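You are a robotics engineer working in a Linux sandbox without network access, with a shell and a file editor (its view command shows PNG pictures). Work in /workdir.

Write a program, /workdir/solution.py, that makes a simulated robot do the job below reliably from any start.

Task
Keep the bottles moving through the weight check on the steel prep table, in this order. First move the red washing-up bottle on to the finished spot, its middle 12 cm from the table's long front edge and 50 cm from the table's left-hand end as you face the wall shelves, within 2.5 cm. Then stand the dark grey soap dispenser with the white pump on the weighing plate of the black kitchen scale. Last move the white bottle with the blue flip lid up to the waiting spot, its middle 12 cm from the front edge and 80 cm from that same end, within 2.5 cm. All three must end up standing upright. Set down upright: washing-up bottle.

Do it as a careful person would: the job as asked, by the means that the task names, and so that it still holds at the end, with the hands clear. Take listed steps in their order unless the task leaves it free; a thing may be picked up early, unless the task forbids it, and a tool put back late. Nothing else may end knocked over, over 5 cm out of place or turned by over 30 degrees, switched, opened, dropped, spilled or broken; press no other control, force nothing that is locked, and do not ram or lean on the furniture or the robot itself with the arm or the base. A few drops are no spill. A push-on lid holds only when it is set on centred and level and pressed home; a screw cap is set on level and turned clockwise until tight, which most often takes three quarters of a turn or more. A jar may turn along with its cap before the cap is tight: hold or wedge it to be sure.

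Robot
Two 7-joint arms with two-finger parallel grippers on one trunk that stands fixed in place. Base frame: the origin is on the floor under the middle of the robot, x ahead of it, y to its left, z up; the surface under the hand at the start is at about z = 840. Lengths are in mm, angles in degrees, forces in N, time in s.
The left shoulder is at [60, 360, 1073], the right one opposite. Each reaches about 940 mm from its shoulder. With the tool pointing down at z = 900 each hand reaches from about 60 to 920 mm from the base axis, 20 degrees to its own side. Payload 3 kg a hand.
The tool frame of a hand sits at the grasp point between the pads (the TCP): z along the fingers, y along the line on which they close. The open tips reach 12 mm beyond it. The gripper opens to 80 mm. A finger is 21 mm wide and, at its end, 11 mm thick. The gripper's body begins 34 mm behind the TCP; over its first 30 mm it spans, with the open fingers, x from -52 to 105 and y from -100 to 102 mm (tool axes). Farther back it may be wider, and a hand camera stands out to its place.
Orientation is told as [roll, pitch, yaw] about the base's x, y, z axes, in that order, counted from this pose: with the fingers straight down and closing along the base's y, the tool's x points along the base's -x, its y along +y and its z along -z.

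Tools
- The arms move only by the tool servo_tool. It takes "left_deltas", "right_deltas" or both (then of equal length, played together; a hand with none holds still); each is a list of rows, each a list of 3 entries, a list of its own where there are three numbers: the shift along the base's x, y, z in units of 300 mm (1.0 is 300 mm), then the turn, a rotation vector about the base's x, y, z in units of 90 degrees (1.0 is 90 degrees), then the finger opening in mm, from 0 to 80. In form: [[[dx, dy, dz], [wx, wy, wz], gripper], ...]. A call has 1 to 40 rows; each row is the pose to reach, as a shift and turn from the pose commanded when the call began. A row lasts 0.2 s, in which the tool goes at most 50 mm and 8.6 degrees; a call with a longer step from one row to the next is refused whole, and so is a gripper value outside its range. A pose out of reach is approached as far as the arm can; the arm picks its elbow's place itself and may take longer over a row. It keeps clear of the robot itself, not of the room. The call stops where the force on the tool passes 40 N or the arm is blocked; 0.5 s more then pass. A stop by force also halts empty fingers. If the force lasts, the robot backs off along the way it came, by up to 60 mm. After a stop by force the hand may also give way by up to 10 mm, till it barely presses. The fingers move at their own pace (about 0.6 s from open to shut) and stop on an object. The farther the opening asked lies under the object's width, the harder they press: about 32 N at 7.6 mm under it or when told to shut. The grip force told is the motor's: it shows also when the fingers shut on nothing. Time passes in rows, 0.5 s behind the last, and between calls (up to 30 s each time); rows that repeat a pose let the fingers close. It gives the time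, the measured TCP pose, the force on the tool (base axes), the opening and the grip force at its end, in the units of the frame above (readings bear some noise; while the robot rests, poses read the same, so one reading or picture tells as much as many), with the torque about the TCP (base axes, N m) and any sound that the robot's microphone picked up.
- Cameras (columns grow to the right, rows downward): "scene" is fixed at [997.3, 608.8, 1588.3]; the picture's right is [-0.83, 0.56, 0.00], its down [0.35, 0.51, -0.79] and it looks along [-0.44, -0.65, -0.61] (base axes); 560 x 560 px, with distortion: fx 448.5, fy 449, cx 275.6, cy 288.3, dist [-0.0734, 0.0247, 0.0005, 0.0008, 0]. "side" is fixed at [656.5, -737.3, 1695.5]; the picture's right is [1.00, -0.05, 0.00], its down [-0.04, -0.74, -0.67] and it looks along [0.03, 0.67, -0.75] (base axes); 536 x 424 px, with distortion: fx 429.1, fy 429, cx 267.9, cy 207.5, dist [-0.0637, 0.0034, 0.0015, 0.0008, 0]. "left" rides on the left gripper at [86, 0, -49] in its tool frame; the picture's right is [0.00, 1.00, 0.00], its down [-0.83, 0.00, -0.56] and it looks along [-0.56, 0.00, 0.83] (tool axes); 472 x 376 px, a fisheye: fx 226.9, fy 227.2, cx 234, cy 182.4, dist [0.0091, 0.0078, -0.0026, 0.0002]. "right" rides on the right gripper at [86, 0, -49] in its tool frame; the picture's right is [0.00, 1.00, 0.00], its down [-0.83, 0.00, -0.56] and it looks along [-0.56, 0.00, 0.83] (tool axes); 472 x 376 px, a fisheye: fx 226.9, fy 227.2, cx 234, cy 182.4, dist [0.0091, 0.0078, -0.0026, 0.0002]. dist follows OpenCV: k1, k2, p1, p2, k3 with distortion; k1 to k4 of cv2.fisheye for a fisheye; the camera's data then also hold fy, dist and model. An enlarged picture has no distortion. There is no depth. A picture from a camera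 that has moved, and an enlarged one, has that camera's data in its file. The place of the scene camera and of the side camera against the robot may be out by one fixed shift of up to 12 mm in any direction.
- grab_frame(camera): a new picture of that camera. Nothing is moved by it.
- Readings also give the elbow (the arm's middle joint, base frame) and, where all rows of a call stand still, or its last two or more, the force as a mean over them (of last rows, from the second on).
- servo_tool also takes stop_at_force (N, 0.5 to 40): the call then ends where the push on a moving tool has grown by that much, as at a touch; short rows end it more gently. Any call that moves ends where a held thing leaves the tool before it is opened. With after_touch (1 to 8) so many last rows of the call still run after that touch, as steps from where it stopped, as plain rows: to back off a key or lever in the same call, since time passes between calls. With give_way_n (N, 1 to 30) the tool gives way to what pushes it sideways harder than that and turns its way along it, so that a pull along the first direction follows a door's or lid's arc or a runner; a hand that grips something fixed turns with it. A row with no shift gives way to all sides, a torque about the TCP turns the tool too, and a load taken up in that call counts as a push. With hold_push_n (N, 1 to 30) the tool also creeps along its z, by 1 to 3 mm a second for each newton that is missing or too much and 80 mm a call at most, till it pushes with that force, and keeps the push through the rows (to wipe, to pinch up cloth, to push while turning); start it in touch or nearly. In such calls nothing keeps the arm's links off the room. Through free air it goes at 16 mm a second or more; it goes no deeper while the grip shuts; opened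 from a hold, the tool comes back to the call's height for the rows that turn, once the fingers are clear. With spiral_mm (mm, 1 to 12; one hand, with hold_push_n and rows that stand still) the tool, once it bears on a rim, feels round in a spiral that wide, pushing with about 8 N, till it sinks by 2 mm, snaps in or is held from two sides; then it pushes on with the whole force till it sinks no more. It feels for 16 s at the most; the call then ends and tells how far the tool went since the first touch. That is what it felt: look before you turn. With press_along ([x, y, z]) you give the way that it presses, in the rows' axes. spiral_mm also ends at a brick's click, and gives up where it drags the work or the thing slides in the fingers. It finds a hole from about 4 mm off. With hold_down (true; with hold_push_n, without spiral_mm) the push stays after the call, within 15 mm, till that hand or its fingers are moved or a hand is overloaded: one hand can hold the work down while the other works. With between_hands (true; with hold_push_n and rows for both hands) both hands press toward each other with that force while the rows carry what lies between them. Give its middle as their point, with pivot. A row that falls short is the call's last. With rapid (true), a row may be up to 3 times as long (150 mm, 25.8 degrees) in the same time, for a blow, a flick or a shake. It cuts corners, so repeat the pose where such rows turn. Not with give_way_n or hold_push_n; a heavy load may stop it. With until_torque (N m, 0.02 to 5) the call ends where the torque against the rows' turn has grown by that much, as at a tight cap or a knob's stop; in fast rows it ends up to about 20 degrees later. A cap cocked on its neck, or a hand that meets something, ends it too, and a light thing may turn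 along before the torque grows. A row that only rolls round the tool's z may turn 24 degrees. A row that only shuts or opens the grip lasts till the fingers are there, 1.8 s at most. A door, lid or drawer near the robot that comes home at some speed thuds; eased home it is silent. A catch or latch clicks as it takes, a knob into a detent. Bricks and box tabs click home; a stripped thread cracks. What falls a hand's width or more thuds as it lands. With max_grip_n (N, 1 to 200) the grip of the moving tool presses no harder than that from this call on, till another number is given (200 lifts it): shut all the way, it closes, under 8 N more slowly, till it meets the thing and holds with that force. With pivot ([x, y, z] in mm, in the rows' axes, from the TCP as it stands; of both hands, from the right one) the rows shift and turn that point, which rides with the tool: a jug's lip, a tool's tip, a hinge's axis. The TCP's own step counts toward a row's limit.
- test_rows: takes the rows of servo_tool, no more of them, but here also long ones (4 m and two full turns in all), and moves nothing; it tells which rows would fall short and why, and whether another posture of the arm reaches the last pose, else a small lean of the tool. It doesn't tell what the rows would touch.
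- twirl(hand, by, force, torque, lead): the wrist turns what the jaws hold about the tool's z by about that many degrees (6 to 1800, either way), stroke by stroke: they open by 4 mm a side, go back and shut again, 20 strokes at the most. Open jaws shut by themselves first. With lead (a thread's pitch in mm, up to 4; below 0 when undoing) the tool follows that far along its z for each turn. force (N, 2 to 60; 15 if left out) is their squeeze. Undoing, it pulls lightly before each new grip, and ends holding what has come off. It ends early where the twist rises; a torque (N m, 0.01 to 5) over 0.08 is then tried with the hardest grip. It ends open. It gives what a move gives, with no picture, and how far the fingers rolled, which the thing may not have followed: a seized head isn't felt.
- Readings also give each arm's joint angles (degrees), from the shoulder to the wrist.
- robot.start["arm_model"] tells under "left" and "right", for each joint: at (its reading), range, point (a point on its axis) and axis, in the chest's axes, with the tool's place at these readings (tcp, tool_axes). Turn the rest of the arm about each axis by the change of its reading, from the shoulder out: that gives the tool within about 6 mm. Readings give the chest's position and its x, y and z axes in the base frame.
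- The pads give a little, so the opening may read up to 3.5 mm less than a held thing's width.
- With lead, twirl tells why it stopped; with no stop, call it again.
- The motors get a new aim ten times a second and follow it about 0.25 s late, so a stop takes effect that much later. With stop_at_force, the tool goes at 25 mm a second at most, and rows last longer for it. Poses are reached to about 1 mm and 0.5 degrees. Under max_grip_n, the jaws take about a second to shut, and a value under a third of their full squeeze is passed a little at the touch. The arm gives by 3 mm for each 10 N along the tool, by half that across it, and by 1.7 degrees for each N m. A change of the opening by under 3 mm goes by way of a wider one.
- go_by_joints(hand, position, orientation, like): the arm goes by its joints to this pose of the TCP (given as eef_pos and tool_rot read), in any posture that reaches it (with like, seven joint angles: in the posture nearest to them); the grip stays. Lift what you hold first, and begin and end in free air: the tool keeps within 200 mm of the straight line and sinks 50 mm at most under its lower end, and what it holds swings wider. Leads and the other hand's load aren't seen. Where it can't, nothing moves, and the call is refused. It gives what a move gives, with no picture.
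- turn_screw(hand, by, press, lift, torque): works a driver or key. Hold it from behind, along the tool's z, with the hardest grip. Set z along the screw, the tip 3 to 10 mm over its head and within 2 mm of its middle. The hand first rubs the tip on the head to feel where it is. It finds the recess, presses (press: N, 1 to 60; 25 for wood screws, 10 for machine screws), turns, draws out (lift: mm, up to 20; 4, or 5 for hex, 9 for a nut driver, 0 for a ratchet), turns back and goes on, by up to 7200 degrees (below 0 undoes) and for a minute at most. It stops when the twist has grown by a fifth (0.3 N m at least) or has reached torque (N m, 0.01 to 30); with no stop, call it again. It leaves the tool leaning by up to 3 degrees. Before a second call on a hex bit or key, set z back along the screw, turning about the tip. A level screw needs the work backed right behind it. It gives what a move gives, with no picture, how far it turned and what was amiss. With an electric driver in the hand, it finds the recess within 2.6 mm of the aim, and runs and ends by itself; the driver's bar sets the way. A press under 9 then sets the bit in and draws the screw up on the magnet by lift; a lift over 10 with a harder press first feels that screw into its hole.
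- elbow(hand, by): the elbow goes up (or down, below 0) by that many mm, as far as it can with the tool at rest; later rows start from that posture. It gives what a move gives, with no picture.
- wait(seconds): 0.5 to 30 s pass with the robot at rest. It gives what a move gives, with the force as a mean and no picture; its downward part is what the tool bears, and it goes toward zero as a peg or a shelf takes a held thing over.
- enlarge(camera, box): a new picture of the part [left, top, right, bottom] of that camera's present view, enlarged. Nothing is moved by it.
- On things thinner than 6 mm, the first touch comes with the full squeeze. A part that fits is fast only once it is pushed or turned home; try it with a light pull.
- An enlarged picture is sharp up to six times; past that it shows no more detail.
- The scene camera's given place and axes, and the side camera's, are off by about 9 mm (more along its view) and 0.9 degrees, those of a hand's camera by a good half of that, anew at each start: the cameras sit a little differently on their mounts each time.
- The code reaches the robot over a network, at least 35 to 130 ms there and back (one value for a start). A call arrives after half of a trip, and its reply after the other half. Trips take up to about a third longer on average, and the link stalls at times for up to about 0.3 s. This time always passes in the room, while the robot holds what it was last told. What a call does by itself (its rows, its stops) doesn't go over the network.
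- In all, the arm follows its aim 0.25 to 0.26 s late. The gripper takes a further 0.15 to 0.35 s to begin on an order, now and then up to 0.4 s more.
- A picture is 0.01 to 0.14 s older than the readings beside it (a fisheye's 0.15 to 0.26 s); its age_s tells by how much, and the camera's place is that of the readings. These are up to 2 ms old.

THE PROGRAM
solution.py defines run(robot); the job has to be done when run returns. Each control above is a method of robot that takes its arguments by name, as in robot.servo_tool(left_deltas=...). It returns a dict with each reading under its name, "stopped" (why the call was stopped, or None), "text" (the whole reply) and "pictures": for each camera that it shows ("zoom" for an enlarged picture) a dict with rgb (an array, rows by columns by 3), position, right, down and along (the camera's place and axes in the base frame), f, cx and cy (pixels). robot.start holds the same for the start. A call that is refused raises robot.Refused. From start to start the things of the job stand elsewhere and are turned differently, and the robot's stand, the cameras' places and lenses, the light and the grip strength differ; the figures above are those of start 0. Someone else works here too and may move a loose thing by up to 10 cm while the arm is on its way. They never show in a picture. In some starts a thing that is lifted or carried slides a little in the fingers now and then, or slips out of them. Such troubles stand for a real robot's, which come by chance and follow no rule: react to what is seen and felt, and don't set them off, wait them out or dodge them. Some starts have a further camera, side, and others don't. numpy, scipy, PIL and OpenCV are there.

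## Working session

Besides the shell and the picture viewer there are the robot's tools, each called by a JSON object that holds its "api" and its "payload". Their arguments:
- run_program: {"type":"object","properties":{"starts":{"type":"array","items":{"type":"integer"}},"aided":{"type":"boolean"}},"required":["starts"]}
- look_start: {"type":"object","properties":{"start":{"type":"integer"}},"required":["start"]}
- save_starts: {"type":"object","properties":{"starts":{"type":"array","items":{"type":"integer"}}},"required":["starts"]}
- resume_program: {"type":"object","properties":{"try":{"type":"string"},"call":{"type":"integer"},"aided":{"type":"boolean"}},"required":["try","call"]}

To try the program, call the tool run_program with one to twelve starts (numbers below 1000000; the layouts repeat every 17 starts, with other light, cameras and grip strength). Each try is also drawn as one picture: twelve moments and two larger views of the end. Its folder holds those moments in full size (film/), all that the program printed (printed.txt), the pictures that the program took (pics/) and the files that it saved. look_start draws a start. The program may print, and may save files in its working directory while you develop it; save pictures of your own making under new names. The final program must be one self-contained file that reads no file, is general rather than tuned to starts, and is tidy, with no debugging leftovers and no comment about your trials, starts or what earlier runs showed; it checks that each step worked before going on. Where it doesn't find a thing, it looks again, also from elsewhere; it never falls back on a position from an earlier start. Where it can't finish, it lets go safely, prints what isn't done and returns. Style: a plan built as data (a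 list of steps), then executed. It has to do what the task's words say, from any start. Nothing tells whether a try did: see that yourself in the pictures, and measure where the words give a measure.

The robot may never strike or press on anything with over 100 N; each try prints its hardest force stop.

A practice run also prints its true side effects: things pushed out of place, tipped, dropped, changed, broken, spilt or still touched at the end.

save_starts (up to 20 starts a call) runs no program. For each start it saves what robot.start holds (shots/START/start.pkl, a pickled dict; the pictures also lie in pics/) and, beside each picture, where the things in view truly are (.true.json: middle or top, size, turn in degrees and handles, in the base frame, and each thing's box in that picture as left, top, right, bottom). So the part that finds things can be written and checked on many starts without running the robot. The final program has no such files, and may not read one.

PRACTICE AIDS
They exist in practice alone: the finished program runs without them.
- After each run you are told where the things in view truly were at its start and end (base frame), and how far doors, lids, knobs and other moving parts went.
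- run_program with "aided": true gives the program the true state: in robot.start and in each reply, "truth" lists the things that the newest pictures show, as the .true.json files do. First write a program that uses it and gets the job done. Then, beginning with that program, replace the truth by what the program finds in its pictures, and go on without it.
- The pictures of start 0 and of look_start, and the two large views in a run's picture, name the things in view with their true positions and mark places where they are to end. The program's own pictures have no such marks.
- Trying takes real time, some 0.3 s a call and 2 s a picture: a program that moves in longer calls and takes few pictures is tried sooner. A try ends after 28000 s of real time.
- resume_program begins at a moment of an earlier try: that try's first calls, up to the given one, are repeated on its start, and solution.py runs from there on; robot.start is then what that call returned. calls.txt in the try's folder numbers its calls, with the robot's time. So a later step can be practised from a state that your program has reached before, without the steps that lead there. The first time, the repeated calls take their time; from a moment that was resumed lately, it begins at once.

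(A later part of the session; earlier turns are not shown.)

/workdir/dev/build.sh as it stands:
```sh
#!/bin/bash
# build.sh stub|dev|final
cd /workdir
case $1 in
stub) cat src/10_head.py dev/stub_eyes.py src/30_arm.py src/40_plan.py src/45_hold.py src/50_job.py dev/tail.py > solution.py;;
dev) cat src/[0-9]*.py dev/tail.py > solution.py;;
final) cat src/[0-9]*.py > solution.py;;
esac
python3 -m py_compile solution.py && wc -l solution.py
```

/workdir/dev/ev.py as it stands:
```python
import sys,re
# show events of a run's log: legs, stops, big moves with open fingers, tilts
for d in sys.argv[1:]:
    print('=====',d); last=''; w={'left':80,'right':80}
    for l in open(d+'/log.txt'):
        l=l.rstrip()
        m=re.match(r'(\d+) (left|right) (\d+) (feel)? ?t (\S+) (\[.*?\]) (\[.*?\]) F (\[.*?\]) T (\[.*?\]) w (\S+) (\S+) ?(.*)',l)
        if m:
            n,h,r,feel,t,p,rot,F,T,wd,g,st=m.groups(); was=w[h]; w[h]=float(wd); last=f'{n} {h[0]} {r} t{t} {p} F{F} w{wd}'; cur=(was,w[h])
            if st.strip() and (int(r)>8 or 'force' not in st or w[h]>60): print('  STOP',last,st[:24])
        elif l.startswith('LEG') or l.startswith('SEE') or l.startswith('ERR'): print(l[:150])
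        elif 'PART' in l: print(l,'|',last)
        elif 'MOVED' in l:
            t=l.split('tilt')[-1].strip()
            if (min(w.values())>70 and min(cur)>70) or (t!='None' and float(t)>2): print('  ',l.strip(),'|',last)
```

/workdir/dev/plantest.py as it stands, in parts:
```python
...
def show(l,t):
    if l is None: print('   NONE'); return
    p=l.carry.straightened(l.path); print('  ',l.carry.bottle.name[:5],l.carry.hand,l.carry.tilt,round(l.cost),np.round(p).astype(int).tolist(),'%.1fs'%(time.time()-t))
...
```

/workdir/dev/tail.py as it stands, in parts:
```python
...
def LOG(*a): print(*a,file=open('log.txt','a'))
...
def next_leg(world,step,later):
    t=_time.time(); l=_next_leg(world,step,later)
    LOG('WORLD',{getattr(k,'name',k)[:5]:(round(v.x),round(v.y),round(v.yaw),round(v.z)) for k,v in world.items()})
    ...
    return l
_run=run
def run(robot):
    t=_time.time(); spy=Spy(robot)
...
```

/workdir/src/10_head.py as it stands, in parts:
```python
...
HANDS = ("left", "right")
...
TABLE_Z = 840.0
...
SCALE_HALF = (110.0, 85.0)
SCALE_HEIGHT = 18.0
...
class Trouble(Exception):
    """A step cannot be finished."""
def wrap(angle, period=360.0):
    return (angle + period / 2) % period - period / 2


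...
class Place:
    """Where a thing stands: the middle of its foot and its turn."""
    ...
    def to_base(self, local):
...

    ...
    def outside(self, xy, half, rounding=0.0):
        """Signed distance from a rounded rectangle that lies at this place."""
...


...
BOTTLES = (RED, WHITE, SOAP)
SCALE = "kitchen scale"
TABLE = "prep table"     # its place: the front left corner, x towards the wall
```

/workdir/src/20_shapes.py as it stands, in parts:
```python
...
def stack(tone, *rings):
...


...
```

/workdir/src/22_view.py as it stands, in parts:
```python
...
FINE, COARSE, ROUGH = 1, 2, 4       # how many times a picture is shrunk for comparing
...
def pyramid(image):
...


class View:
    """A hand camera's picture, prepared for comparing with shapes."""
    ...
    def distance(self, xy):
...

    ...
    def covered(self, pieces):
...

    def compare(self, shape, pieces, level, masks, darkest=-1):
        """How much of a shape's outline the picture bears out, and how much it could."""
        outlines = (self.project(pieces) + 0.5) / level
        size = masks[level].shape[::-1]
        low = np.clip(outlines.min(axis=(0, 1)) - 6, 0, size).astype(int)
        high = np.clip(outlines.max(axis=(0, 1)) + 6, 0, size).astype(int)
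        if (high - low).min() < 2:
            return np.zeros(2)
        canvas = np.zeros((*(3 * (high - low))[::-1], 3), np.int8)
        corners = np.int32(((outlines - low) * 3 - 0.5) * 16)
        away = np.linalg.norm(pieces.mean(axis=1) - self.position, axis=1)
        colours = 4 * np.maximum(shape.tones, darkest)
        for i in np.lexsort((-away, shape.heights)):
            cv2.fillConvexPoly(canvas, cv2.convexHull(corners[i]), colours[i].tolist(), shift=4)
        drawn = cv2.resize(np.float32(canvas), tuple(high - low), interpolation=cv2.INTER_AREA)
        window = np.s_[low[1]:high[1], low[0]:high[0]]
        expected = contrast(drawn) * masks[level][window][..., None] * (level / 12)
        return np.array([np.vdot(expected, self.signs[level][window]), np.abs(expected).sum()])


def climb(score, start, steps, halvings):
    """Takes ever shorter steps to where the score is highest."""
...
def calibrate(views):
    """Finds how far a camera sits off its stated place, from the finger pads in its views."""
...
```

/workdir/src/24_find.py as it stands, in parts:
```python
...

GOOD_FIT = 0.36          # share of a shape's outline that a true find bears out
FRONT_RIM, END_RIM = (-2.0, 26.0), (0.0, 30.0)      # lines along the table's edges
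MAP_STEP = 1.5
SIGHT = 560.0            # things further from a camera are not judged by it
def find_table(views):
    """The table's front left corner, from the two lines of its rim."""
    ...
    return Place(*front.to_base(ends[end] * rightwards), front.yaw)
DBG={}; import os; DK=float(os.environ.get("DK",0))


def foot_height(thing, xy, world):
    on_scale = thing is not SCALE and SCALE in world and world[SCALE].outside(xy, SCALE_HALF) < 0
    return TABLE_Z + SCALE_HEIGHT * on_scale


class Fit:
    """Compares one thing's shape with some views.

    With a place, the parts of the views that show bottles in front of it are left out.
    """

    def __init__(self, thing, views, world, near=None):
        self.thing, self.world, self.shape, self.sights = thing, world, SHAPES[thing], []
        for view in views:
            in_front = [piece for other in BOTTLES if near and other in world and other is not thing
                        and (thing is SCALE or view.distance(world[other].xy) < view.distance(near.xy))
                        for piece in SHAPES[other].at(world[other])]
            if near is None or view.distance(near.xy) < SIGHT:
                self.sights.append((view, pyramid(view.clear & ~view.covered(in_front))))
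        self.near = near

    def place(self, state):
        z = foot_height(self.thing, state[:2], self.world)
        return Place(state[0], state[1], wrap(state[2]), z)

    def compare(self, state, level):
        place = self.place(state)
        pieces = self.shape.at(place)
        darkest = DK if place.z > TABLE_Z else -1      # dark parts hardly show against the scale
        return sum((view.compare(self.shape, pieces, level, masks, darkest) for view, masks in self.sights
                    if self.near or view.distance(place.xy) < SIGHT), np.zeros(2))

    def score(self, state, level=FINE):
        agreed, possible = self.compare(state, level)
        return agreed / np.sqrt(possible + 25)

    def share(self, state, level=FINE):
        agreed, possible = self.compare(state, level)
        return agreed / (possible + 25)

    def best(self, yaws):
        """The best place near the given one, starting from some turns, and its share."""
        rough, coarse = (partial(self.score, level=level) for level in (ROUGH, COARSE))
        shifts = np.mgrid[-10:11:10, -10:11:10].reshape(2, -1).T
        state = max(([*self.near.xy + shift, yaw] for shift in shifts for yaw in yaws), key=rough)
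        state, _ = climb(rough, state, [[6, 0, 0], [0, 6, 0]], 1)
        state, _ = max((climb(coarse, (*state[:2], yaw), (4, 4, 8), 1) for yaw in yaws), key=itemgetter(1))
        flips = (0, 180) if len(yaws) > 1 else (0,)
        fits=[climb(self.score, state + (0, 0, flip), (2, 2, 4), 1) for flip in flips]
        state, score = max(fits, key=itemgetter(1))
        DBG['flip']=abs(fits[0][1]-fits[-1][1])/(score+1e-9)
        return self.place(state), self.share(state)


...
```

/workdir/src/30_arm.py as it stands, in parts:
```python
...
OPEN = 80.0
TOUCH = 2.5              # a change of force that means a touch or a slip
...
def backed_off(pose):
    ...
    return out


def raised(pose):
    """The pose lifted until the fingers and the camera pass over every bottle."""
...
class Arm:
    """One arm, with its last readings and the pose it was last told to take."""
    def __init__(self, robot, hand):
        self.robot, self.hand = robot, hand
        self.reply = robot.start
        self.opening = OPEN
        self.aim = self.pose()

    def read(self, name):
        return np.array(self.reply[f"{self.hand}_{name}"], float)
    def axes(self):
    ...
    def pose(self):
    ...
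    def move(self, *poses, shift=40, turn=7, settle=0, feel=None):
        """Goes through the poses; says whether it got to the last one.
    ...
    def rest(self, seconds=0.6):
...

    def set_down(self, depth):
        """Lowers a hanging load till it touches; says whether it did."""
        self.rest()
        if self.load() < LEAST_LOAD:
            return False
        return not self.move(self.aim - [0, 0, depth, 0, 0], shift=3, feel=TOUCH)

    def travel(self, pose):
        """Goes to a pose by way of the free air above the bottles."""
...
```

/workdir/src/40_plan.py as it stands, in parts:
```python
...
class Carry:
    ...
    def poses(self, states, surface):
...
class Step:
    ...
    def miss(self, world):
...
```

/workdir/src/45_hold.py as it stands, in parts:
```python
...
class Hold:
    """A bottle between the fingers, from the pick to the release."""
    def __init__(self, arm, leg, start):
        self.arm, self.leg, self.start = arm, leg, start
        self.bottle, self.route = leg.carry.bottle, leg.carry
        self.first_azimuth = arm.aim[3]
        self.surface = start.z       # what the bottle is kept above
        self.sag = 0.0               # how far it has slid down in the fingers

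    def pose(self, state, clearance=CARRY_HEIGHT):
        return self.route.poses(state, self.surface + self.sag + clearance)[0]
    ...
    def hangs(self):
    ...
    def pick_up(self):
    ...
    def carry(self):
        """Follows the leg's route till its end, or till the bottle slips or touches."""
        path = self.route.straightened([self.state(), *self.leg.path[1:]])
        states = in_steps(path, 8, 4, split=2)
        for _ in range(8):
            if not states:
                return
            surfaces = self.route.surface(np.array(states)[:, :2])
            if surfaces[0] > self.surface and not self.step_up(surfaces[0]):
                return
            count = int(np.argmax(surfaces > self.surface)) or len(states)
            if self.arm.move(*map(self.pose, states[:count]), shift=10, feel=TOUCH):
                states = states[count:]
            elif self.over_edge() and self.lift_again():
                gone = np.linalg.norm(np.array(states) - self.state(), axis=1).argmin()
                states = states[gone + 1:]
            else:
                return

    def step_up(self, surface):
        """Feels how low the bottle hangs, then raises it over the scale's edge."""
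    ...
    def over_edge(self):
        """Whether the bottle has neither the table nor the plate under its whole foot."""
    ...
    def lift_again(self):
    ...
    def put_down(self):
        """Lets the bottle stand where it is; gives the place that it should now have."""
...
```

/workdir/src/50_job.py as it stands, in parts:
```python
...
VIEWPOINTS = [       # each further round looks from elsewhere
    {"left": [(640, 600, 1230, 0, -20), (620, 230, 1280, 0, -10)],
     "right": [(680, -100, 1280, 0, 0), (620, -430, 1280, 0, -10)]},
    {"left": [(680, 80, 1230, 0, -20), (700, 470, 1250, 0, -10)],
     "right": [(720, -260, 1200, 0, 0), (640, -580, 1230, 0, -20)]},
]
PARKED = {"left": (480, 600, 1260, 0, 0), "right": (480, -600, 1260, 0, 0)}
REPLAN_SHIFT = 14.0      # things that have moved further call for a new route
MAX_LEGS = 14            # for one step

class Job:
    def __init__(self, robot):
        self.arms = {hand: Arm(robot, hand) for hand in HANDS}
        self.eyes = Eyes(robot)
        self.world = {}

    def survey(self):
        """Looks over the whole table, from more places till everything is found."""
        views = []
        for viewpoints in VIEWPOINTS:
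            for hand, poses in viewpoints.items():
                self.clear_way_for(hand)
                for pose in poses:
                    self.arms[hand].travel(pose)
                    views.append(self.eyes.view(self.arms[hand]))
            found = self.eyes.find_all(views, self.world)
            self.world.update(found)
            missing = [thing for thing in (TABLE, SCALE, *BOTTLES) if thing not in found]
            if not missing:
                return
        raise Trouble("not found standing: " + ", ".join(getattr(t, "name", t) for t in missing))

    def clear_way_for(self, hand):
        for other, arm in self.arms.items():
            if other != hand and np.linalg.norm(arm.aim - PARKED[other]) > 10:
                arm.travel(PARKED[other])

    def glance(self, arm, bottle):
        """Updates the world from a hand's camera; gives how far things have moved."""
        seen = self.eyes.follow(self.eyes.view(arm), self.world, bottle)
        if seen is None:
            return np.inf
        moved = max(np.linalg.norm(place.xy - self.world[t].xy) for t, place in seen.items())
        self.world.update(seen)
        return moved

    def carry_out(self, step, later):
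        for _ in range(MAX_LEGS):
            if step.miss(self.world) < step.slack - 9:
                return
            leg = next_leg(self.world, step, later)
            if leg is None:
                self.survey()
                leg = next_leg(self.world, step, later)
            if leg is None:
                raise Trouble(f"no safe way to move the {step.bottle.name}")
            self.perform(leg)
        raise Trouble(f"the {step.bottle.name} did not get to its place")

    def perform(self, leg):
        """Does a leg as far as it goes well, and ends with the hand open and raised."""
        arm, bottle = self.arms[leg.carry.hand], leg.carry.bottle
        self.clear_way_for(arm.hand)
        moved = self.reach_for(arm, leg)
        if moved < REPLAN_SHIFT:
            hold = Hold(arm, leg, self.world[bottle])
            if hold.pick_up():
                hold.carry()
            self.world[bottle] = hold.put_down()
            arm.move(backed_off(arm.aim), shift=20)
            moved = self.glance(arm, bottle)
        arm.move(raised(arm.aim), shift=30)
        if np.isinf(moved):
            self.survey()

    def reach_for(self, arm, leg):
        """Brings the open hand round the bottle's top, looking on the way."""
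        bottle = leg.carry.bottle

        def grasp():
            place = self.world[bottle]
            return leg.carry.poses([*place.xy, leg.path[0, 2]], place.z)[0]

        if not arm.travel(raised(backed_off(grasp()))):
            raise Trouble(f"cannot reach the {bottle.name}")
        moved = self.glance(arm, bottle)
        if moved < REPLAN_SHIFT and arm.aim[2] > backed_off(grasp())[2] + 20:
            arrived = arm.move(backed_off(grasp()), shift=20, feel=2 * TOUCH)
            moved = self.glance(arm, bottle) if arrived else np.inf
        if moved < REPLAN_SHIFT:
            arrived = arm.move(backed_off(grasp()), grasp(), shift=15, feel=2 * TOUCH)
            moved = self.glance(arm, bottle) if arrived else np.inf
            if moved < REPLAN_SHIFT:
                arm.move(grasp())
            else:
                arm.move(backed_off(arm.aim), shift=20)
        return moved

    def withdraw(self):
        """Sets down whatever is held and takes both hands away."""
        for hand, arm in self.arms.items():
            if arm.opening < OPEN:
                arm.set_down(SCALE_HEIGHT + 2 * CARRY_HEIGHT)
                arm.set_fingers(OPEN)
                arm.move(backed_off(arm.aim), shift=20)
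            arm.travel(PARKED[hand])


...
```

```bash
cd /workdir; python3 - <<'E'
s=open('src/22_view.py').read()
s=s.replace('def compare(self, shape, pieces, level, masks, darkest=-1):','def compare(self, shape, pieces, level, masks, darkest=-1.0):')
open('src/22_view.py','w').write(s)
s=open('src/24_find.py').read()
a=s.index('def foot_height')
head=s[:a].replace('''GOOD_FIT = 0.36          # share of a shape's outline that a true find bears out
''','''SURE_FIT, GOOD_FIT, FAIR_FIT, POOR_FIT = 0.42, 0.32, 0.26, 0.18     # shares of an outline borne out
TURNS = range(0, 360, 30)
''').replace('DBG={}; import os; DK=float(os.environ.get("DK",0))','DBG={}')
s=head+'''
class Fit:
    """Compares one thing's shape with some views.

    Given a place to look near, it leaves out what other bottles hide there.
    """

    def __init__(self, thing, views, world, near=None):
        self.thing, self.world, self.near = thing, world, near
        self.sights = [(view, pyramid(view.clear & ~view.covered(self.in_front(view))))
                       for view in views if near is None or view.distance(near.xy) < SIGHT]

    def in_front(self, view):
        for other in BOTTLES:
            if self.near and other in self.world and other is not self.thing:
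                place = self.world[other]
                if self.thing is SCALE or view.distance(place.xy) < view.distance(self.near.xy):
                    yield from SHAPES[other].at(place)

    def place(self, state):
        x, y, yaw = state
        on_scale = (self.thing is not SCALE and SCALE in self.world
                    and self.world[SCALE].outside((x, y), SCALE_HALF) < 0)
        return Place(x, y, wrap(yaw), TABLE_Z + SCALE_HEIGHT * on_scale)

    def compare(self, state, level):
        place, shape = self.place(state), SHAPES[self.thing]
        pieces = shape.at(place)
        darkest = 0.0 if place.z > TABLE_Z else -1.0      # dark parts don't show against the scale
        return sum((view.compare(shape, pieces, level, masks, darkest) for view, masks in self.sights
                    if self.near or view.distance(place.xy) < SIGHT), np.zeros(2))

    def score(self, state, level=FINE):
        agreed, possible = self.compare(state, level)
        return agreed / np.sqrt(possible + 25)

    def share(self, state, level=FINE):
        agreed, possible = self.compare(state, level)
        return agreed / (possible + 25)

    def best(self, yaws):
        """The best place near the given one, starting from some turns, and its share."""
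        rough, coarse = (partial(self.score, level=level) for level in (ROUGH, COARSE))
        shifts = np.mgrid[-10:11:10, -10:11:10].reshape(2, -1).T
        state = max(([*self.near.xy + shift, yaw] for shift in shifts for yaw in yaws), key=rough)
        state, _ = climb(rough, state, [[6, 0, 0], [0, 6, 0]], 1)
        state, _ = max((climb(coarse, (*state[:2], yaw), (4, 4, 8), 1) for yaw in yaws),
                       key=itemgetter(1))
        flips = (0, 180) if len(yaws) > 1 else (0,)
        state, _ = max((climb(self.score, state + (0, 0, flip), (2, 2, 4), 1) for flip in flips),
                       key=itemgetter(1))
        return self.place(state), self.share(state)


def likely_places(thing, views, world):
    """Where a thing was last, then where its blurred shape best fits the views."""
    if thing in world:
        yield world[thing]
    depths, yaws = ((200, 560), (0, 45, 90, 135)) if thing is SCALE else ((10, 500), (45, 135))
    grid = np.stack(np.meshgrid(np.arange(*depths, 24), np.arange(-1500, -50, 24)), -1)
    xy, fit = world[TABLE].to_base(grid), Fit(thing, views, world)
    shares = np.array([[max(fit.share((*at, yaw), ROUGH) for yaw in yaws) for at in row]
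                       for row in xy])
    peaks = shares == ndimage.maximum_filter(shares, 3)
    for at in xy[peaks][np.argsort(-shares[peaks])[:6]]:
        yield Place(*at)


def find(thing, views, world):
    found, top = None, SURE_FIT if thing is SCALE else GOOD_FIT
    for guess in likely_places(thing, views, world):
        place, share = Fit(thing, views, world, guess).best(TURNS)
        if share > top:
            found, top = place, share
        if found and top > SURE_FIT:
            break
    return found


def find_all(views, world):
    """The places of the things that the views show."""
    table = world.get(TABLE) or find_table(views)
    if table is None:
        return {}
    found = {TABLE: table}
    for thing in (SCALE, *BOTTLES):
        if place := find(thing, views, {**world, **found}):
            found[thing] = place
    return found


def follow(thing, view, world):
    """The thing's place, if the view shows it near where it was."""
    place, share = Fit(thing, [view], world, world[thing]).best([world[thing].yaw])
    return place if share > FAIR_FIT else None


def between_fingers(bottle, view, world):
    place = world[bottle]
    return Fit(bottle, [view], world, place).share((*place.xy, place.yaw), COARSE) > POOR_FIT


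def has_left(thing, view, world):
    """Whether the view shows the thing's place well, but not the thing."""
    last = world[thing]
    fit = Fit(thing, [view], world, last)
    if fit.compare((*last.xy, last.yaw), FINE)[1] < 130:
        return False
    place, share = fit.best([last.yaw])
    return share < POOR_FIT or np.linalg.norm(place.xy - last.xy) > 25
'''
open('src/24_find.py','w').write(s)

s=open('src/30_arm.py').read()
s=s.replace('''        self.opening = OPEN
        self.aim = self.pose()
''','''        self.opening = OPEN
        self.aim = self.pose()
        self.mount_error = np.zeros(3)      # of its camera, along the camera's axes
''').replace('''    def set_down(self, depth):''','''    def look(self):
        self.rest(0.5)
        picture = self.robot.grab_frame(camera=self.hand)["pictures"][self.hand]
        return View(picture, self.read("eef_pos"), self.axes(), self.mount_error)

    def set_down(self, depth):''')
open('src/30_arm.py','w').write(s)

s=open('src/45_hold.py').read()
s=s.replace('''        self.sag = 0.0               # how far it has slid down in the fingers
''','''        self.sag = 0.0               # how far it has slid down in the fingers
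        self.blocked = False         # whether it has met something on its way
''').replace('''            elif self.over_edge() and self.lift_again():''','''            elif self.hangs() and np.linalg.norm(self.arm.read("force")[:2]) > 0.6 * TOUCH:
                self.blocked = True
                return
            elif self.over_edge() and self.lift_again():''') if False else s
open('src/45_hold.py','w').write(s)
E
python3 dev/ev.py runs/009_start14 runs/008_start6 | cut -c1-200
```

```text
===== runs/009_start14
LEG ('red w', 'left', 0, 89, [[576, 179, 0], [630, 240, 0]]) 0.3s
LEG ('white', 'right', 0, 157, [[675, -287, -45], [675, -332, -45], [620, -390, -45]]) 5.4s
LEG ('soap ', 'right', 0, 1055, [[567, -264, 72], [687, -144, 57]]) 2.9s
LEG ('soap ', 'right', 42, 318, [[686, -144, 56], [836, -129, 56], [911, -144, 56]]) 1.1s
  STOP 118 r 24 t209.0 [910.6, -144.4, 1015.1] F[0.2, -0.2, -4.3] w26.5 stopped in row 24 (right
  STOP 120 r 12 t211.7 [910.5, -144.2, 1010.2] F[0.6, -0.2, -2.4] w26.5 stopped in row 4 (right 
LEG ('white', 'right', 0, 349, [[620, -390, -43], [630, -60, -43]]) 0.5s
===== runs/008_start6
LEG ('red w', 'left', 0, 122, [[661, 131, 0], [630, 240, 0]]) 1.2s
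LEG ('soap ', 'right', 0, 1178, [[706, -400, 25], [721, -385, 145]]) 3.3s
LEG ('soap ', 'right', 42, 503, [[722, -386, -21], [722, -191, -21], [737, -176, -21], [797, -116, -21], [917, -146, -21]]) 1.6s
  STOP 89 r 12 t164.7 [916.7, -146.4, 1003.8] F[-0.3, -0.1, -3.2] w27.2 stopped in row 6 (right 
LEG ('white', 'right', 0, 701, [[541, -482, -45], [571, -482, -45], [630, -60, -45]]) 0.8s
  STOP 119 r 40 t211.1 [554.4, -481.8, 1046.1] F[-0.7, 0.3, -7.3] w38.9 stopped in row 3 (right 
LEG ('white', 'right', 0, 552, [[553, -480, -45], [568, -480, -45], [630, -60, -45]]) 0.8s
```

```bash
cd /workdir; python3 - <<'E'
s=open('src/45_hold.py').read()
s=s.replace('''        """Follows the leg's route till its end, or till the bottle slips or touches."""''','''        """Follows the leg's route till the bottle slips or touches; says whether it got through."""''')
s=s.replace('''            if not states:
                return
''','''            if not states:
                break
''').replace('''self.step_up(surfaces[0]):
                return
''','''self.step_up(surfaces[0]):
                break
''').replace('''            else:
                return

''','''            else:
                break
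        return not states

''')
open('src/45_hold.py','w').write(s)

s=open('src/50_job.py').read()
a=s.index('class Job:'); b=s.index('    def withdraw')
s=s[:a]+'''class Job:
    def __init__(self, robot):
        self.arms = {hand: Arm(robot, hand) for hand in HANDS}
        self.world = {}
        self.wary = True         # off for one leg after a survey has shown an alarm to be false

    def survey(self):
        """Looks over the whole table, from more places till everything is found."""
        views = {hand: [] for hand in HANDS}
        for viewpoints in VIEWPOINTS:
            for hand, arm in self.arms.items():
                self.clear_way_for(hand)
                for pose in viewpoints[hand]:
                    arm.travel(pose)
                    views[hand].append(arm.look())
                if not self.world:
                    calibrate(views[hand])
            found = find_all(views["left"] + views["right"], self.world)
            self.world.update(found)
            missing = [thing for thing in (TABLE, SCALE, *BOTTLES) if thing not in found]
            if not missing:
                return
        raise Trouble("not found standing: " + ", ".join(getattr(t, "name", t) for t in missing))

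    def clear_way_for(self, hand):
        for other, arm in self.arms.items():
            if other != hand and np.linalg.norm(arm.aim - PARKED[other]) > 10:
                arm.travel(PARKED[other])

    def glance(self, arm, bottle):
        """Updates the bottle's place from a hand's camera; gives how far it has moved.

        That is infinite if it is gone, or if another thing has left its place.
        """
        view, last = arm.look(), self.world[bottle]
        place = follow(bottle, view, self.world)
        if place is None:
            return np.inf
        self.world[bottle] = place
        others = [thing for thing in (SCALE, *BOTTLES) if thing is not bottle]
        if self.wary and any(has_left(thing, view, self.world) for thing in others):
            return np.inf
        return max(np.linalg.norm(place.xy - last.xy),
                   bottle.radius * np.radians(abs(wrap(place.yaw - last.yaw))))

    def carry_out(self, step, later):
        for _ in range(MAX_LEGS):
            if step.miss(self.world) < step.slack - 9:
                return
            leg = next_leg(self.world, step, later)
            if leg is None:
                self.survey()
                leg = next_leg(self.world, step, later)
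            if leg is None:
                raise Trouble(f"no safe way to move the {step.bottle.name}")
            as_expected, before = self.perform(leg), dict(self.world)
            if not as_expected:
                self.survey()
            self.wary = as_expected or any(np.linalg.norm(self.world[thing].xy - place.xy) > REPLAN_SHIFT
                                           for thing, place in before.items())
        raise Trouble(f"the {step.bottle.name} did not get to its place")

    def perform(self, leg):
        """Does a leg as far as it goes well, and ends with the hand open and raised.

        Says whether it still knows where everything stands.
        """
        arm, bottle = self.arms[leg.carry.hand], leg.carry.bottle
        self.clear_way_for(arm.hand)
        moved, blocked = self.reach_for(arm, leg), False
        if moved < REPLAN_SHIFT:
            hold = Hold(arm, leg, self.world[bottle])
            blocked = hold.pick_up() and not hold.carry() and hold.hangs()
            self.world[bottle] = hold.put_down()
            arm.move(backed_off(arm.aim), shift=20)
            moved = self.glance(arm, bottle)
        arm.move(raised(arm.aim), shift=30)
        return np.isfinite(moved) and not blocked

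    def reach_for(self, arm, leg):
        """Brings the open hand round the bottle's top; gives how far that has moved meanwhile."""
        bottle = leg.carry.bottle

        def grasp():
            place = self.world[bottle]
            return leg.carry.poses([*place.xy, leg.path[0, 2]], place.z)[0]

        if not arm.travel(raised(backed_off(grasp()))):
            raise Trouble(f"cannot reach the {bottle.name}")
        moved = self.glance(arm, bottle)
        if moved < REPLAN_SHIFT and arm.aim[2] > backed_off(grasp())[2] + 20:
            arrived = arm.move(backed_off(grasp()), shift=20, feel=2 * TOUCH)
            moved = self.glance(arm, bottle) if arrived else np.inf
        if moved < REPLAN_SHIFT:
            arrived = arm.move(backed_off(grasp()), grasp(), shift=15, feel=2 * TOUCH)
            if not arrived or self.wary and not between_fingers(bottle, arm.look(), self.world):
                arm.move(backed_off(arm.aim), shift=20)
                return np.inf
        return moved

'''+s[b:]
open('src/50_job.py','w').write(s)
s=open('dev/tail.py').read()
s=s.replace("_run=run\n",'''def _wrap(name):
    g=globals()[name]
    def f(thing,v,world):
        t=_time.time(); r=g(thing,v,world); n=getattr(thing,'name',thing)[:5]
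        if name=='has_left' or name=='between_fingers':
            p=world[thing]; ft=Fit(thing,[v],world,p)
            if r==(name=='has_left'): LOG('SEE ALARM',name,n,ft.compare((*p.xy,p.yaw),FINE).round(),round(ft.share((*p.xy,p.yaw),COARSE),2))
            elif name=='between_fingers': LOG('see',name,n,round(ft.share((*p.xy,p.yaw),COARSE),2))
        else:
            p=world.get(thing); mv=np.linalg.norm(r.xy-p.xy) if r and p else 0
            q=Fit(thing,v if name=='find' else [v],world,r).share((*r.xy,r.yaw)) if r else 0
            LOG('SEE' if r is None or mv>12 else 'see',name,n,r and (round(r.x),round(r.y),round(r.yaw),round(r.z)),'moved %.0f q %.2f %.0fs'%(mv,q,_time.time()-t))
        return r
    globals()[name]=f
for _n in ('find','follow','has_left','between_fingers'): _wrap(_n)
_ft=find_table
def find_table(v):
    r=_ft(v); LOG('see table',r,np.round(DBG['table'],2)); return r
_run=run
''')
open('dev/tail.py','w').write(s)
E
dev/build.sh dev
```

```text
1205 solution.py
```

{"api": "run_program", "payload": {"starts": [17,18,20,23]}}

```text
start 17: the program ran to its end; ended at 358 s after 182 calls; force stops 0; side effects: none; picture: runs/010_start17/film.png
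truly, at the start (base frame, mm): washing-up liquid middle [627.0, 286.0, 952.0], turned 0.0 degrees; front of the prep table top [640.0, -180.0, 840.0], turned 0.0 degrees; grey soap dispenser middle [687.0, -107.0, 912.0], turned 130.0 degrees; kitchen scale pan top [918.0, -190.0, 858.0], turned -90.0 degrees; cream cleaner middle [536.0, -447.0, 943.0], turned 0.0 degrees; cream cleaner flip lid middle [536.0, -447.0, 1050.0], turned to -0.0 degrees (shut 0.0, open 150.0); soap pump middle [693.0, -105.0, 1006.0], slid to -0.0 (shut 0.0, open 13.0)
truly, at the end (base frame, mm): washing-up liquid middle [631.0, 190.0, 952.0], turned -2.0 degrees; front of the prep table top [640.0, -180.0, 840.0], turned 0.0 degrees; grey soap dispenser middle [913.0, -190.0, 930.0], turned 129.0 degrees; kitchen scale pan top [918.0, -190.0, 858.0], turned -90.0 degrees; cream cleaner middle [632.0, -109.0, 943.0], turned 1.0 degrees
truly, parts that move: cream cleaner flip lid turns from 0 (shut) to 150 (open) degrees: -0 at the start, -0 to 0.3 on the way, 0 at the end; soap pump slides from 0 (shut) to 13 (open) mm: -0 at the start, -0 to 0.1 on the way, -0 at the end; kitchen scale tare button slides from 0 (shut) to 2 (open) mm: -0 at the start, -0 to -0 on the way, -0 at the end; spray bottle trigger turns from 0 (shut) to 20 (open) degrees: -0 at the start, -0 to -0 on the way, -0 at the end
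Done: the red washing-up bottle stands on the finished spot, 1 mm from its middle.
Done: the soap dispenser stands on the scale's weighing plate, 6 mm from its middle.
Done: the white bottle stands on the waiting spot, 3 mm from its middle.
calls 182 legs 6 t 358.1 real 550

start 18: the program ran to its end; ended at 272 s after 119 calls; force stops 0; side effects: none; picture: runs/010_start18/film.png
truly, at the start (base frame, mm): washing-up liquid middle [548.0, -68.0, 952.0], turned 0.0 degrees; front of the prep table top [640.0, -130.0, 840.0], turned 0.0 degrees; grey soap dispenser middle [613.0, -150.0, 912.0], turned -169.0 degrees; kitchen scale pan top [918.0, -140.0, 858.0], turned -90.0 degrees; cream cleaner middle [698.0, -400.0, 943.0], turned 0.0 degrees; soap pump middle [615.0, -144.0, 1006.0], slid to -0.0 (shut 0.0, open 13.0); cream cleaner flip lid middle [698.0, -400.0, 1050.0], turned to -0.0 degrees (shut 0.0, open 150.0); scrubbing brush middle [849.0, 97.0, 882.0], turned 80.0 degrees; sink plug middle [830.0, 290.0, 858.0], turned 0.0 degrees; sponge middle [910.0, 230.0, 856.0]; kitchen scale tare button middle [814.0, -195.0, 859.0], slid to -0.0 (shut 0.0, open 2.0)
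truly, at the end (base frame, mm): washing-up liquid middle [629.0, 239.0, 952.0], turned 0.0 degrees; front of the prep table top [640.0, -130.0, 840.0], turned 0.0 degrees; grey soap dispenser middle [913.0, -134.0, 930.0], turned 176.0 degrees; kitchen scale pan top [918.0, -140.0, 858.0], turned -90.0 degrees; cream cleaner middle [632.0, -61.0, 943.0], turned 0.0 degrees
truly, parts that move: soap pump slides from 0 (shut) to 13 (open) mm: -0 at the start, -0 to -0 on the way, -0 at the end; cream cleaner flip lid turns from 0 (shut) to 150 (open) degrees: -0 at the start, -0 to 0.2 on the way, 0 at the end; kitchen scale tare button slides from 0 (shut) to 2 (open) mm: -0 at the start, -0 to -0 on the way, -0 at the end; spray bottle trigger turns from 0 (shut) to 20 (open) degrees: -0 at the start, -0 to -0 on the way, -0 at the end
Done: the red washing-up bottle stands on the finished spot, 2 mm from its middle.
Done: the soap dispenser stands on the scale's weighing plate, 8 mm from its middle.
Done: the white bottle stands on the waiting spot, 0 mm from its middle.
calls 119 legs 3 t 271.5 real 426

start 20: the program ran to its end; ended at 281 s after 135 calls; force stops 0; side effects: none; picture: runs/010_start20/film.png
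truly, at the start (base frame, mm): washing-up liquid middle [693.0, 365.0, 952.0], turned 0.0 degrees; front of the prep table top [640.0, -80.0, 840.0], turned 0.0 degrees; grey soap dispenser middle [723.0, 44.0, 912.0], turned -109.0 degrees; kitchen scale pan top [918.0, -90.0, 858.0], turned -90.0 degrees; cream cleaner middle [731.0, -180.0, 943.0], turned 0.0 degrees; cream cleaner flip lid middle [731.0, -180.0, 1050.0], turned to -0.0 degrees (shut 0.0, open 150.0); soap pump middle [718.0, 49.0, 1006.0], slid to -0.0 (shut 0.0, open 13.0); sink plug middle [830.0, 340.0, 858.0], turned 0.0 degrees; kitchen scale tare button middle [814.0, -145.0, 859.0], slid to -0.0 (shut 0.0, open 2.0); scrubbing brush middle [849.0, 147.0, 882.0], turned 80.0 degrees; sponge middle [910.0, 280.0, 856.0]
truly, at the end (base frame, mm): washing-up liquid middle [630.0, 286.0, 952.0], turned 1.0 degrees; front of the prep table top [640.0, -80.0, 840.0], turned 0.0 degrees; grey soap dispenser middle [902.0, -108.0, 930.0], turned 165.0 degrees; kitchen scale pan top [918.0, -90.0, 858.0], turned -90.0 degrees; cream cleaner middle [631.0, -12.0, 943.0], turned 3.0 degrees
truly, parts that move: cream cleaner flip lid turns from 0 (shut) to 150 (open) degrees: -0 at the start, -0 to -0 on the way, -0 at the end; soap pump slides from 0 (shut) to 13 (open) mm: -0 at the start, -0 to -0 on the way, -0 at the end; kitchen scale tare button slides from 0 (shut) to 2 (open) mm: -0 at the start, -0 to -0 on the way, -0 at the end; spray bottle trigger turns from 0 (shut) to 20 (open) degrees: -0 at the start, -0 to -0 on the way, -0 at the end
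Done: the red washing-up bottle stands on the finished spot, 3 mm from its middle.
Done: the soap dispenser stands on the scale's weighing plate, 24 mm from its middle.
Done: the white bottle stands on the waiting spot, 1 mm from its middle.
calls 135 legs 4 t 281.0 real 435

start 23: the program ran to its end; ended at 311 s after 139 calls; force stops 0; side effects: none; picture: runs/010_start23/film.png
truly, at the start (base frame, mm): washing-up liquid middle [661.0, 131.0, 952.0], turned 0.0 degrees; front of the prep table top [640.0, -130.0, 840.0], turned 0.0 degrees; grey soap dispenser middle [706.0, -400.0, 912.0], turned -37.0 degrees; kitchen scale pan top [918.0, -140.0, 858.0], turned -90.0 degrees; cream cleaner middle [541.0, -482.0, 943.0], turned 0.0 degrees; cream cleaner flip lid middle [541.0, -482.0, 1050.0], turned to -0.0 degrees (shut 0.0, open 150.0); soap pump middle [700.0, -403.0, 1006.0], slid to -0.0 (shut 0.0, open 13.0); scrubbing brush middle [849.0, 97.0, 882.0], turned 80.0 degrees; sink plug middle [830.0, 290.0, 858.0], turned 0.0 degrees; sponge middle [910.0, 230.0, 856.0]
truly, at the end (base frame, mm): washing-up liquid middle [628.0, 236.0, 952.0], turned 0.0 degrees; front of the prep table top [640.0, -130.0, 840.0], turned 0.0 degrees; grey soap dispenser middle [913.0, -148.0, 930.0], turned 83.0 degrees; kitchen scale pan top [918.0, -140.0, 858.0], turned -90.0 degrees; cream cleaner middle [631.0, -66.0, 943.0], turned 0.0 degrees
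truly, parts that move: cream cleaner flip lid turns from 0 (shut) to 150 (open) degrees: -0 at the start, -0 to 0.5 on the way, -0 at the end; soap pump slides from 0 (shut) to 13 (open) mm: -0 at the start, -0 to -0 on the way, -0 at the end; kitchen scale tare button slides from 0 (shut) to 2 (open) mm: -0 at the start, -0 to -0 on the way, -0 at the end; spray bottle trigger turns from 0 (shut) to 20 (open) degrees: -0 at the start, -0 to -0 on the way, -0 at the end
Done: the red washing-up bottle stands on the finished spot, 1 mm from its middle.
Done: the soap dispenser stands on the scale's weighing plate, 8 mm from its middle.
Done: the white bottle stands on the waiting spot, 2 mm from its middle.
calls 139 legs 4 t 310.9 real 463
```

```bash
cd /workdir; python3 dev/ev.py runs/010_start* | cut -c1-150; grep -h "^see" runs/010_start17/log.txt | head -50; grep -h "see table" runs/010*/log.txt
```

```text
===== runs/010_start17
LEG ('red w', 'left', 0, 98, [[628, 287, 4], [631, 191, 4]]) 0.7s
LEG ('red w', 'left', 0, 99, [[627, 288, -2], [631, 191, -2]]) 0.3s
LEG ('soap ', 'right', 30, 338, [[687, -111, 12], [747, -171, 12], [912, -201, 12]]) 1.2s
LEG ('soap ', 'right', 30, 301, [[704, -129, 12], [749, -174, 12], [914, -189, 12]]) 0.9s
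  STOP 100 r 12 t198.1 [914.0, -189.9, 1009.9] F[0.0, 0.7, -2.6] w26.4 stopped in row 4 (right 
LEG ('white', 'right', 0, 721, [[537, -451, -45], [567, -451, -45], [627, -226, -45], [631, -109, -45]]) 0.6s
  STOP 129 r 40 t256.4 [600.2, -316.7, 1047.9] F[-0.2, -0.1, -6.8] w39.3 stopped in row 24 (right
LEG ('white', 'right', 0, 235, [[602, -322, -45], [631, -109, -45]]) 0.2s
===== runs/010_start18
LEG ('red w', 'left', 0, 526, [[546, -68, -2], [576, -53, -2], [629, 239, -2]]) 0.6s
LEG ('soap ', 'right', 42, 419, [[613, -149, 59], [853, -119, 44], [913, -134, 44]]) 1.2s
  STOP 66 r 12 t164.9 [912.8, -134.6, 1003.2] F[0.4, -0.6, -3.0] w27.2 stopped in row 6 (right 
LEG ('white', 'right', 0, 380, [[699, -399, -45], [630, -61, -45]]) 0.3s
===== runs/010_start20
LEG ('red w', 'left', 0, 103, [[694, 363, 0], [631, 286, 0]]) 0.3s
LEG ('white', 'right', 0, 158, [[730, -182, -45], [619, -234, -45]]) 2.1s
  STOP 55 r 16 t129.6 [725.2, -183.2, 1046.5] F[-1.9, 0.4, 1.6] w41.6 stopped in row 2 (right 
LEG ('soap ', 'right', 30, 1020, [[722, 42, 89], [902, -108, -1]]) 0.8s
  STOP 83 r 12 t178.6 [902.4, -107.6, 1010.2] F[-0.1, 0.3, -2.9] w26.4 stopped in row 5 (right 
LEG ('white', 'right', 0, 223, [[724, -184, -43], [630, -14, -43]]) 0.3s
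===== runs/010_start23
LEG ('red w', 'left', 0, 120, [[659, 130, 2], [627, 235, 2]]) 0.5s
LEG ('soap ', 'right', 0, 1176, [[703, -401, 26], [718, -386, 146]]) 3.6s
LEG ('soap ', 'right', 42, 507, [[716, -387, -19], [716, -192, -19], [776, -132, -19], [851, -132, -19], [911, -147, -19]]) 1.2s
  STOP 86 r 11 t198.7 [911.0, -147.2, 1004.1] F[0.3, 0.4, -3.1] w27.2 stopped in row 5 (right 
LEG ('white', 'right', 0, 736, [[539, -483, -45], [569, -483, -45], [628, -65, -45]]) 0.6s
see table Place(x=np.float64(511.0), y=np.float64(691.0), yaw=np.float64(0.0), z=840.0) [0.73 0.63 0.65 0.55 0.41]
see find kitch (901, -194, 0, 840) moved 0 q 0.60 15s
see find red w (628, 287, 4, 840) moved 0 q 0.54 17s
see find white (537, -451, -2, 840) moved 0 q 0.44 16s
see find soap  (686, -110, 130, 840) moved 0 q 0.57 18s
see follow red w (628, 286, 0, 840) moved 1 q 0.58 0s
see between_fingers red w 0.43
see follow red w (627, 288, -2, 840) moved 4 q 0.59 0s
see follow red w (627, 288, 0, 840) moved 0 q 0.56 0s
see between_fingers red w 0.39
see follow red w (631, 190, -2, 840) moved 1 q 0.61 0s
see find kitch (901, -195, 0, 840) moved 1 q 0.63 1s
see find red w (631, 191, -2, 840) moved 1 q 0.56 2s
see find white (537, -451, 0, 840) moved 0 q 0.44 1s
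see find soap  (687, -111, 130, 840) moved 1 q 0.58 2s
see follow soap  (688, -109, 130, 840) moved 2 q 0.64 0s
see follow soap  (688, -108, 130, 840) moved 1 q 0.54 0s
see between_fingers soap  0.35
see follow soap  (704, -129, 130, 840) moved 2 q 0.56 0s
see follow soap  (705, -130, 130, 840) moved 1 q 0.62 0s
see follow soap  (704, -129, 130, 840) moved 1 q 0.55 0s
see between_fingers soap  0.33
see follow soap  (913, -192, 130, 858) moved 2 q 0.47 0s
see find kitch (901, -195, 0, 840) moved 0 q 0.62 2s
see find red w (631, 190, 0, 840) moved 1 q 0.54 2s
see find white (537, -451, 0, 840) moved 0 q 0.43 1s
see find soap  (913, -194, 130, 858) moved 2 q 0.57 2s
see follow white (535, -447, 2, 840) moved 4 q 0.55 0s
see between_fingers white 0.34
see follow white (602, -319, -2, 840) moved 2 q 0.56 0s
see find kitch (901, -194, 0, 840) moved 1 q 0.62 1s
see find red w (631, 191, 0, 840) moved 1 q 0.55 2s
see find white (602, -322, 0, 840) moved 3 q 0.46 1s
see find soap  (914, -194, 130, 858) moved 1 q 0.57 1s
see follow white (602, -319, 0, 840) moved 3 q 0.58 0s
see follow white (631, -109, 2, 840) moved 0 q 0.58 0s
see find kitch (901, -194, 0, 840) moved 0 q 0.64 1s
see find red w (631, 191, 0, 840) moved 0 q 0.54 2s
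see find white (631, -112, 0, 840) moved 3 q 0.53 2s
see find soap  (913, -194, 130, 858) moved 1 q 0.56 2s
see table Place(x=np.float64(511.0), y=np.float64(691.0), yaw=np.float64(0.0), z=840.0) [0.73 0.63 0.65 0.55 0.41]
see table Place(x=np.float64(506.7837495340011), y=np.float64(738.2182815456813), yaw=np.float64(0.25), z=840.0) [0.7  0.58 0.42 0.31 0.44]
see table Place(x=np.float64(513.4377961932397), y=np.float64(786.7672015534388), yaw=np.float64(-0.25), z=840.0) [0.77 0.59 0.57 0.55 0.42]
see table Place(x=np.float64(504.80122180969863), y=np.float64(734.209593004229), yaw=np.float64(0.25), z=840.0) [0.74 0.56 0.67 0.41 0.42]
```

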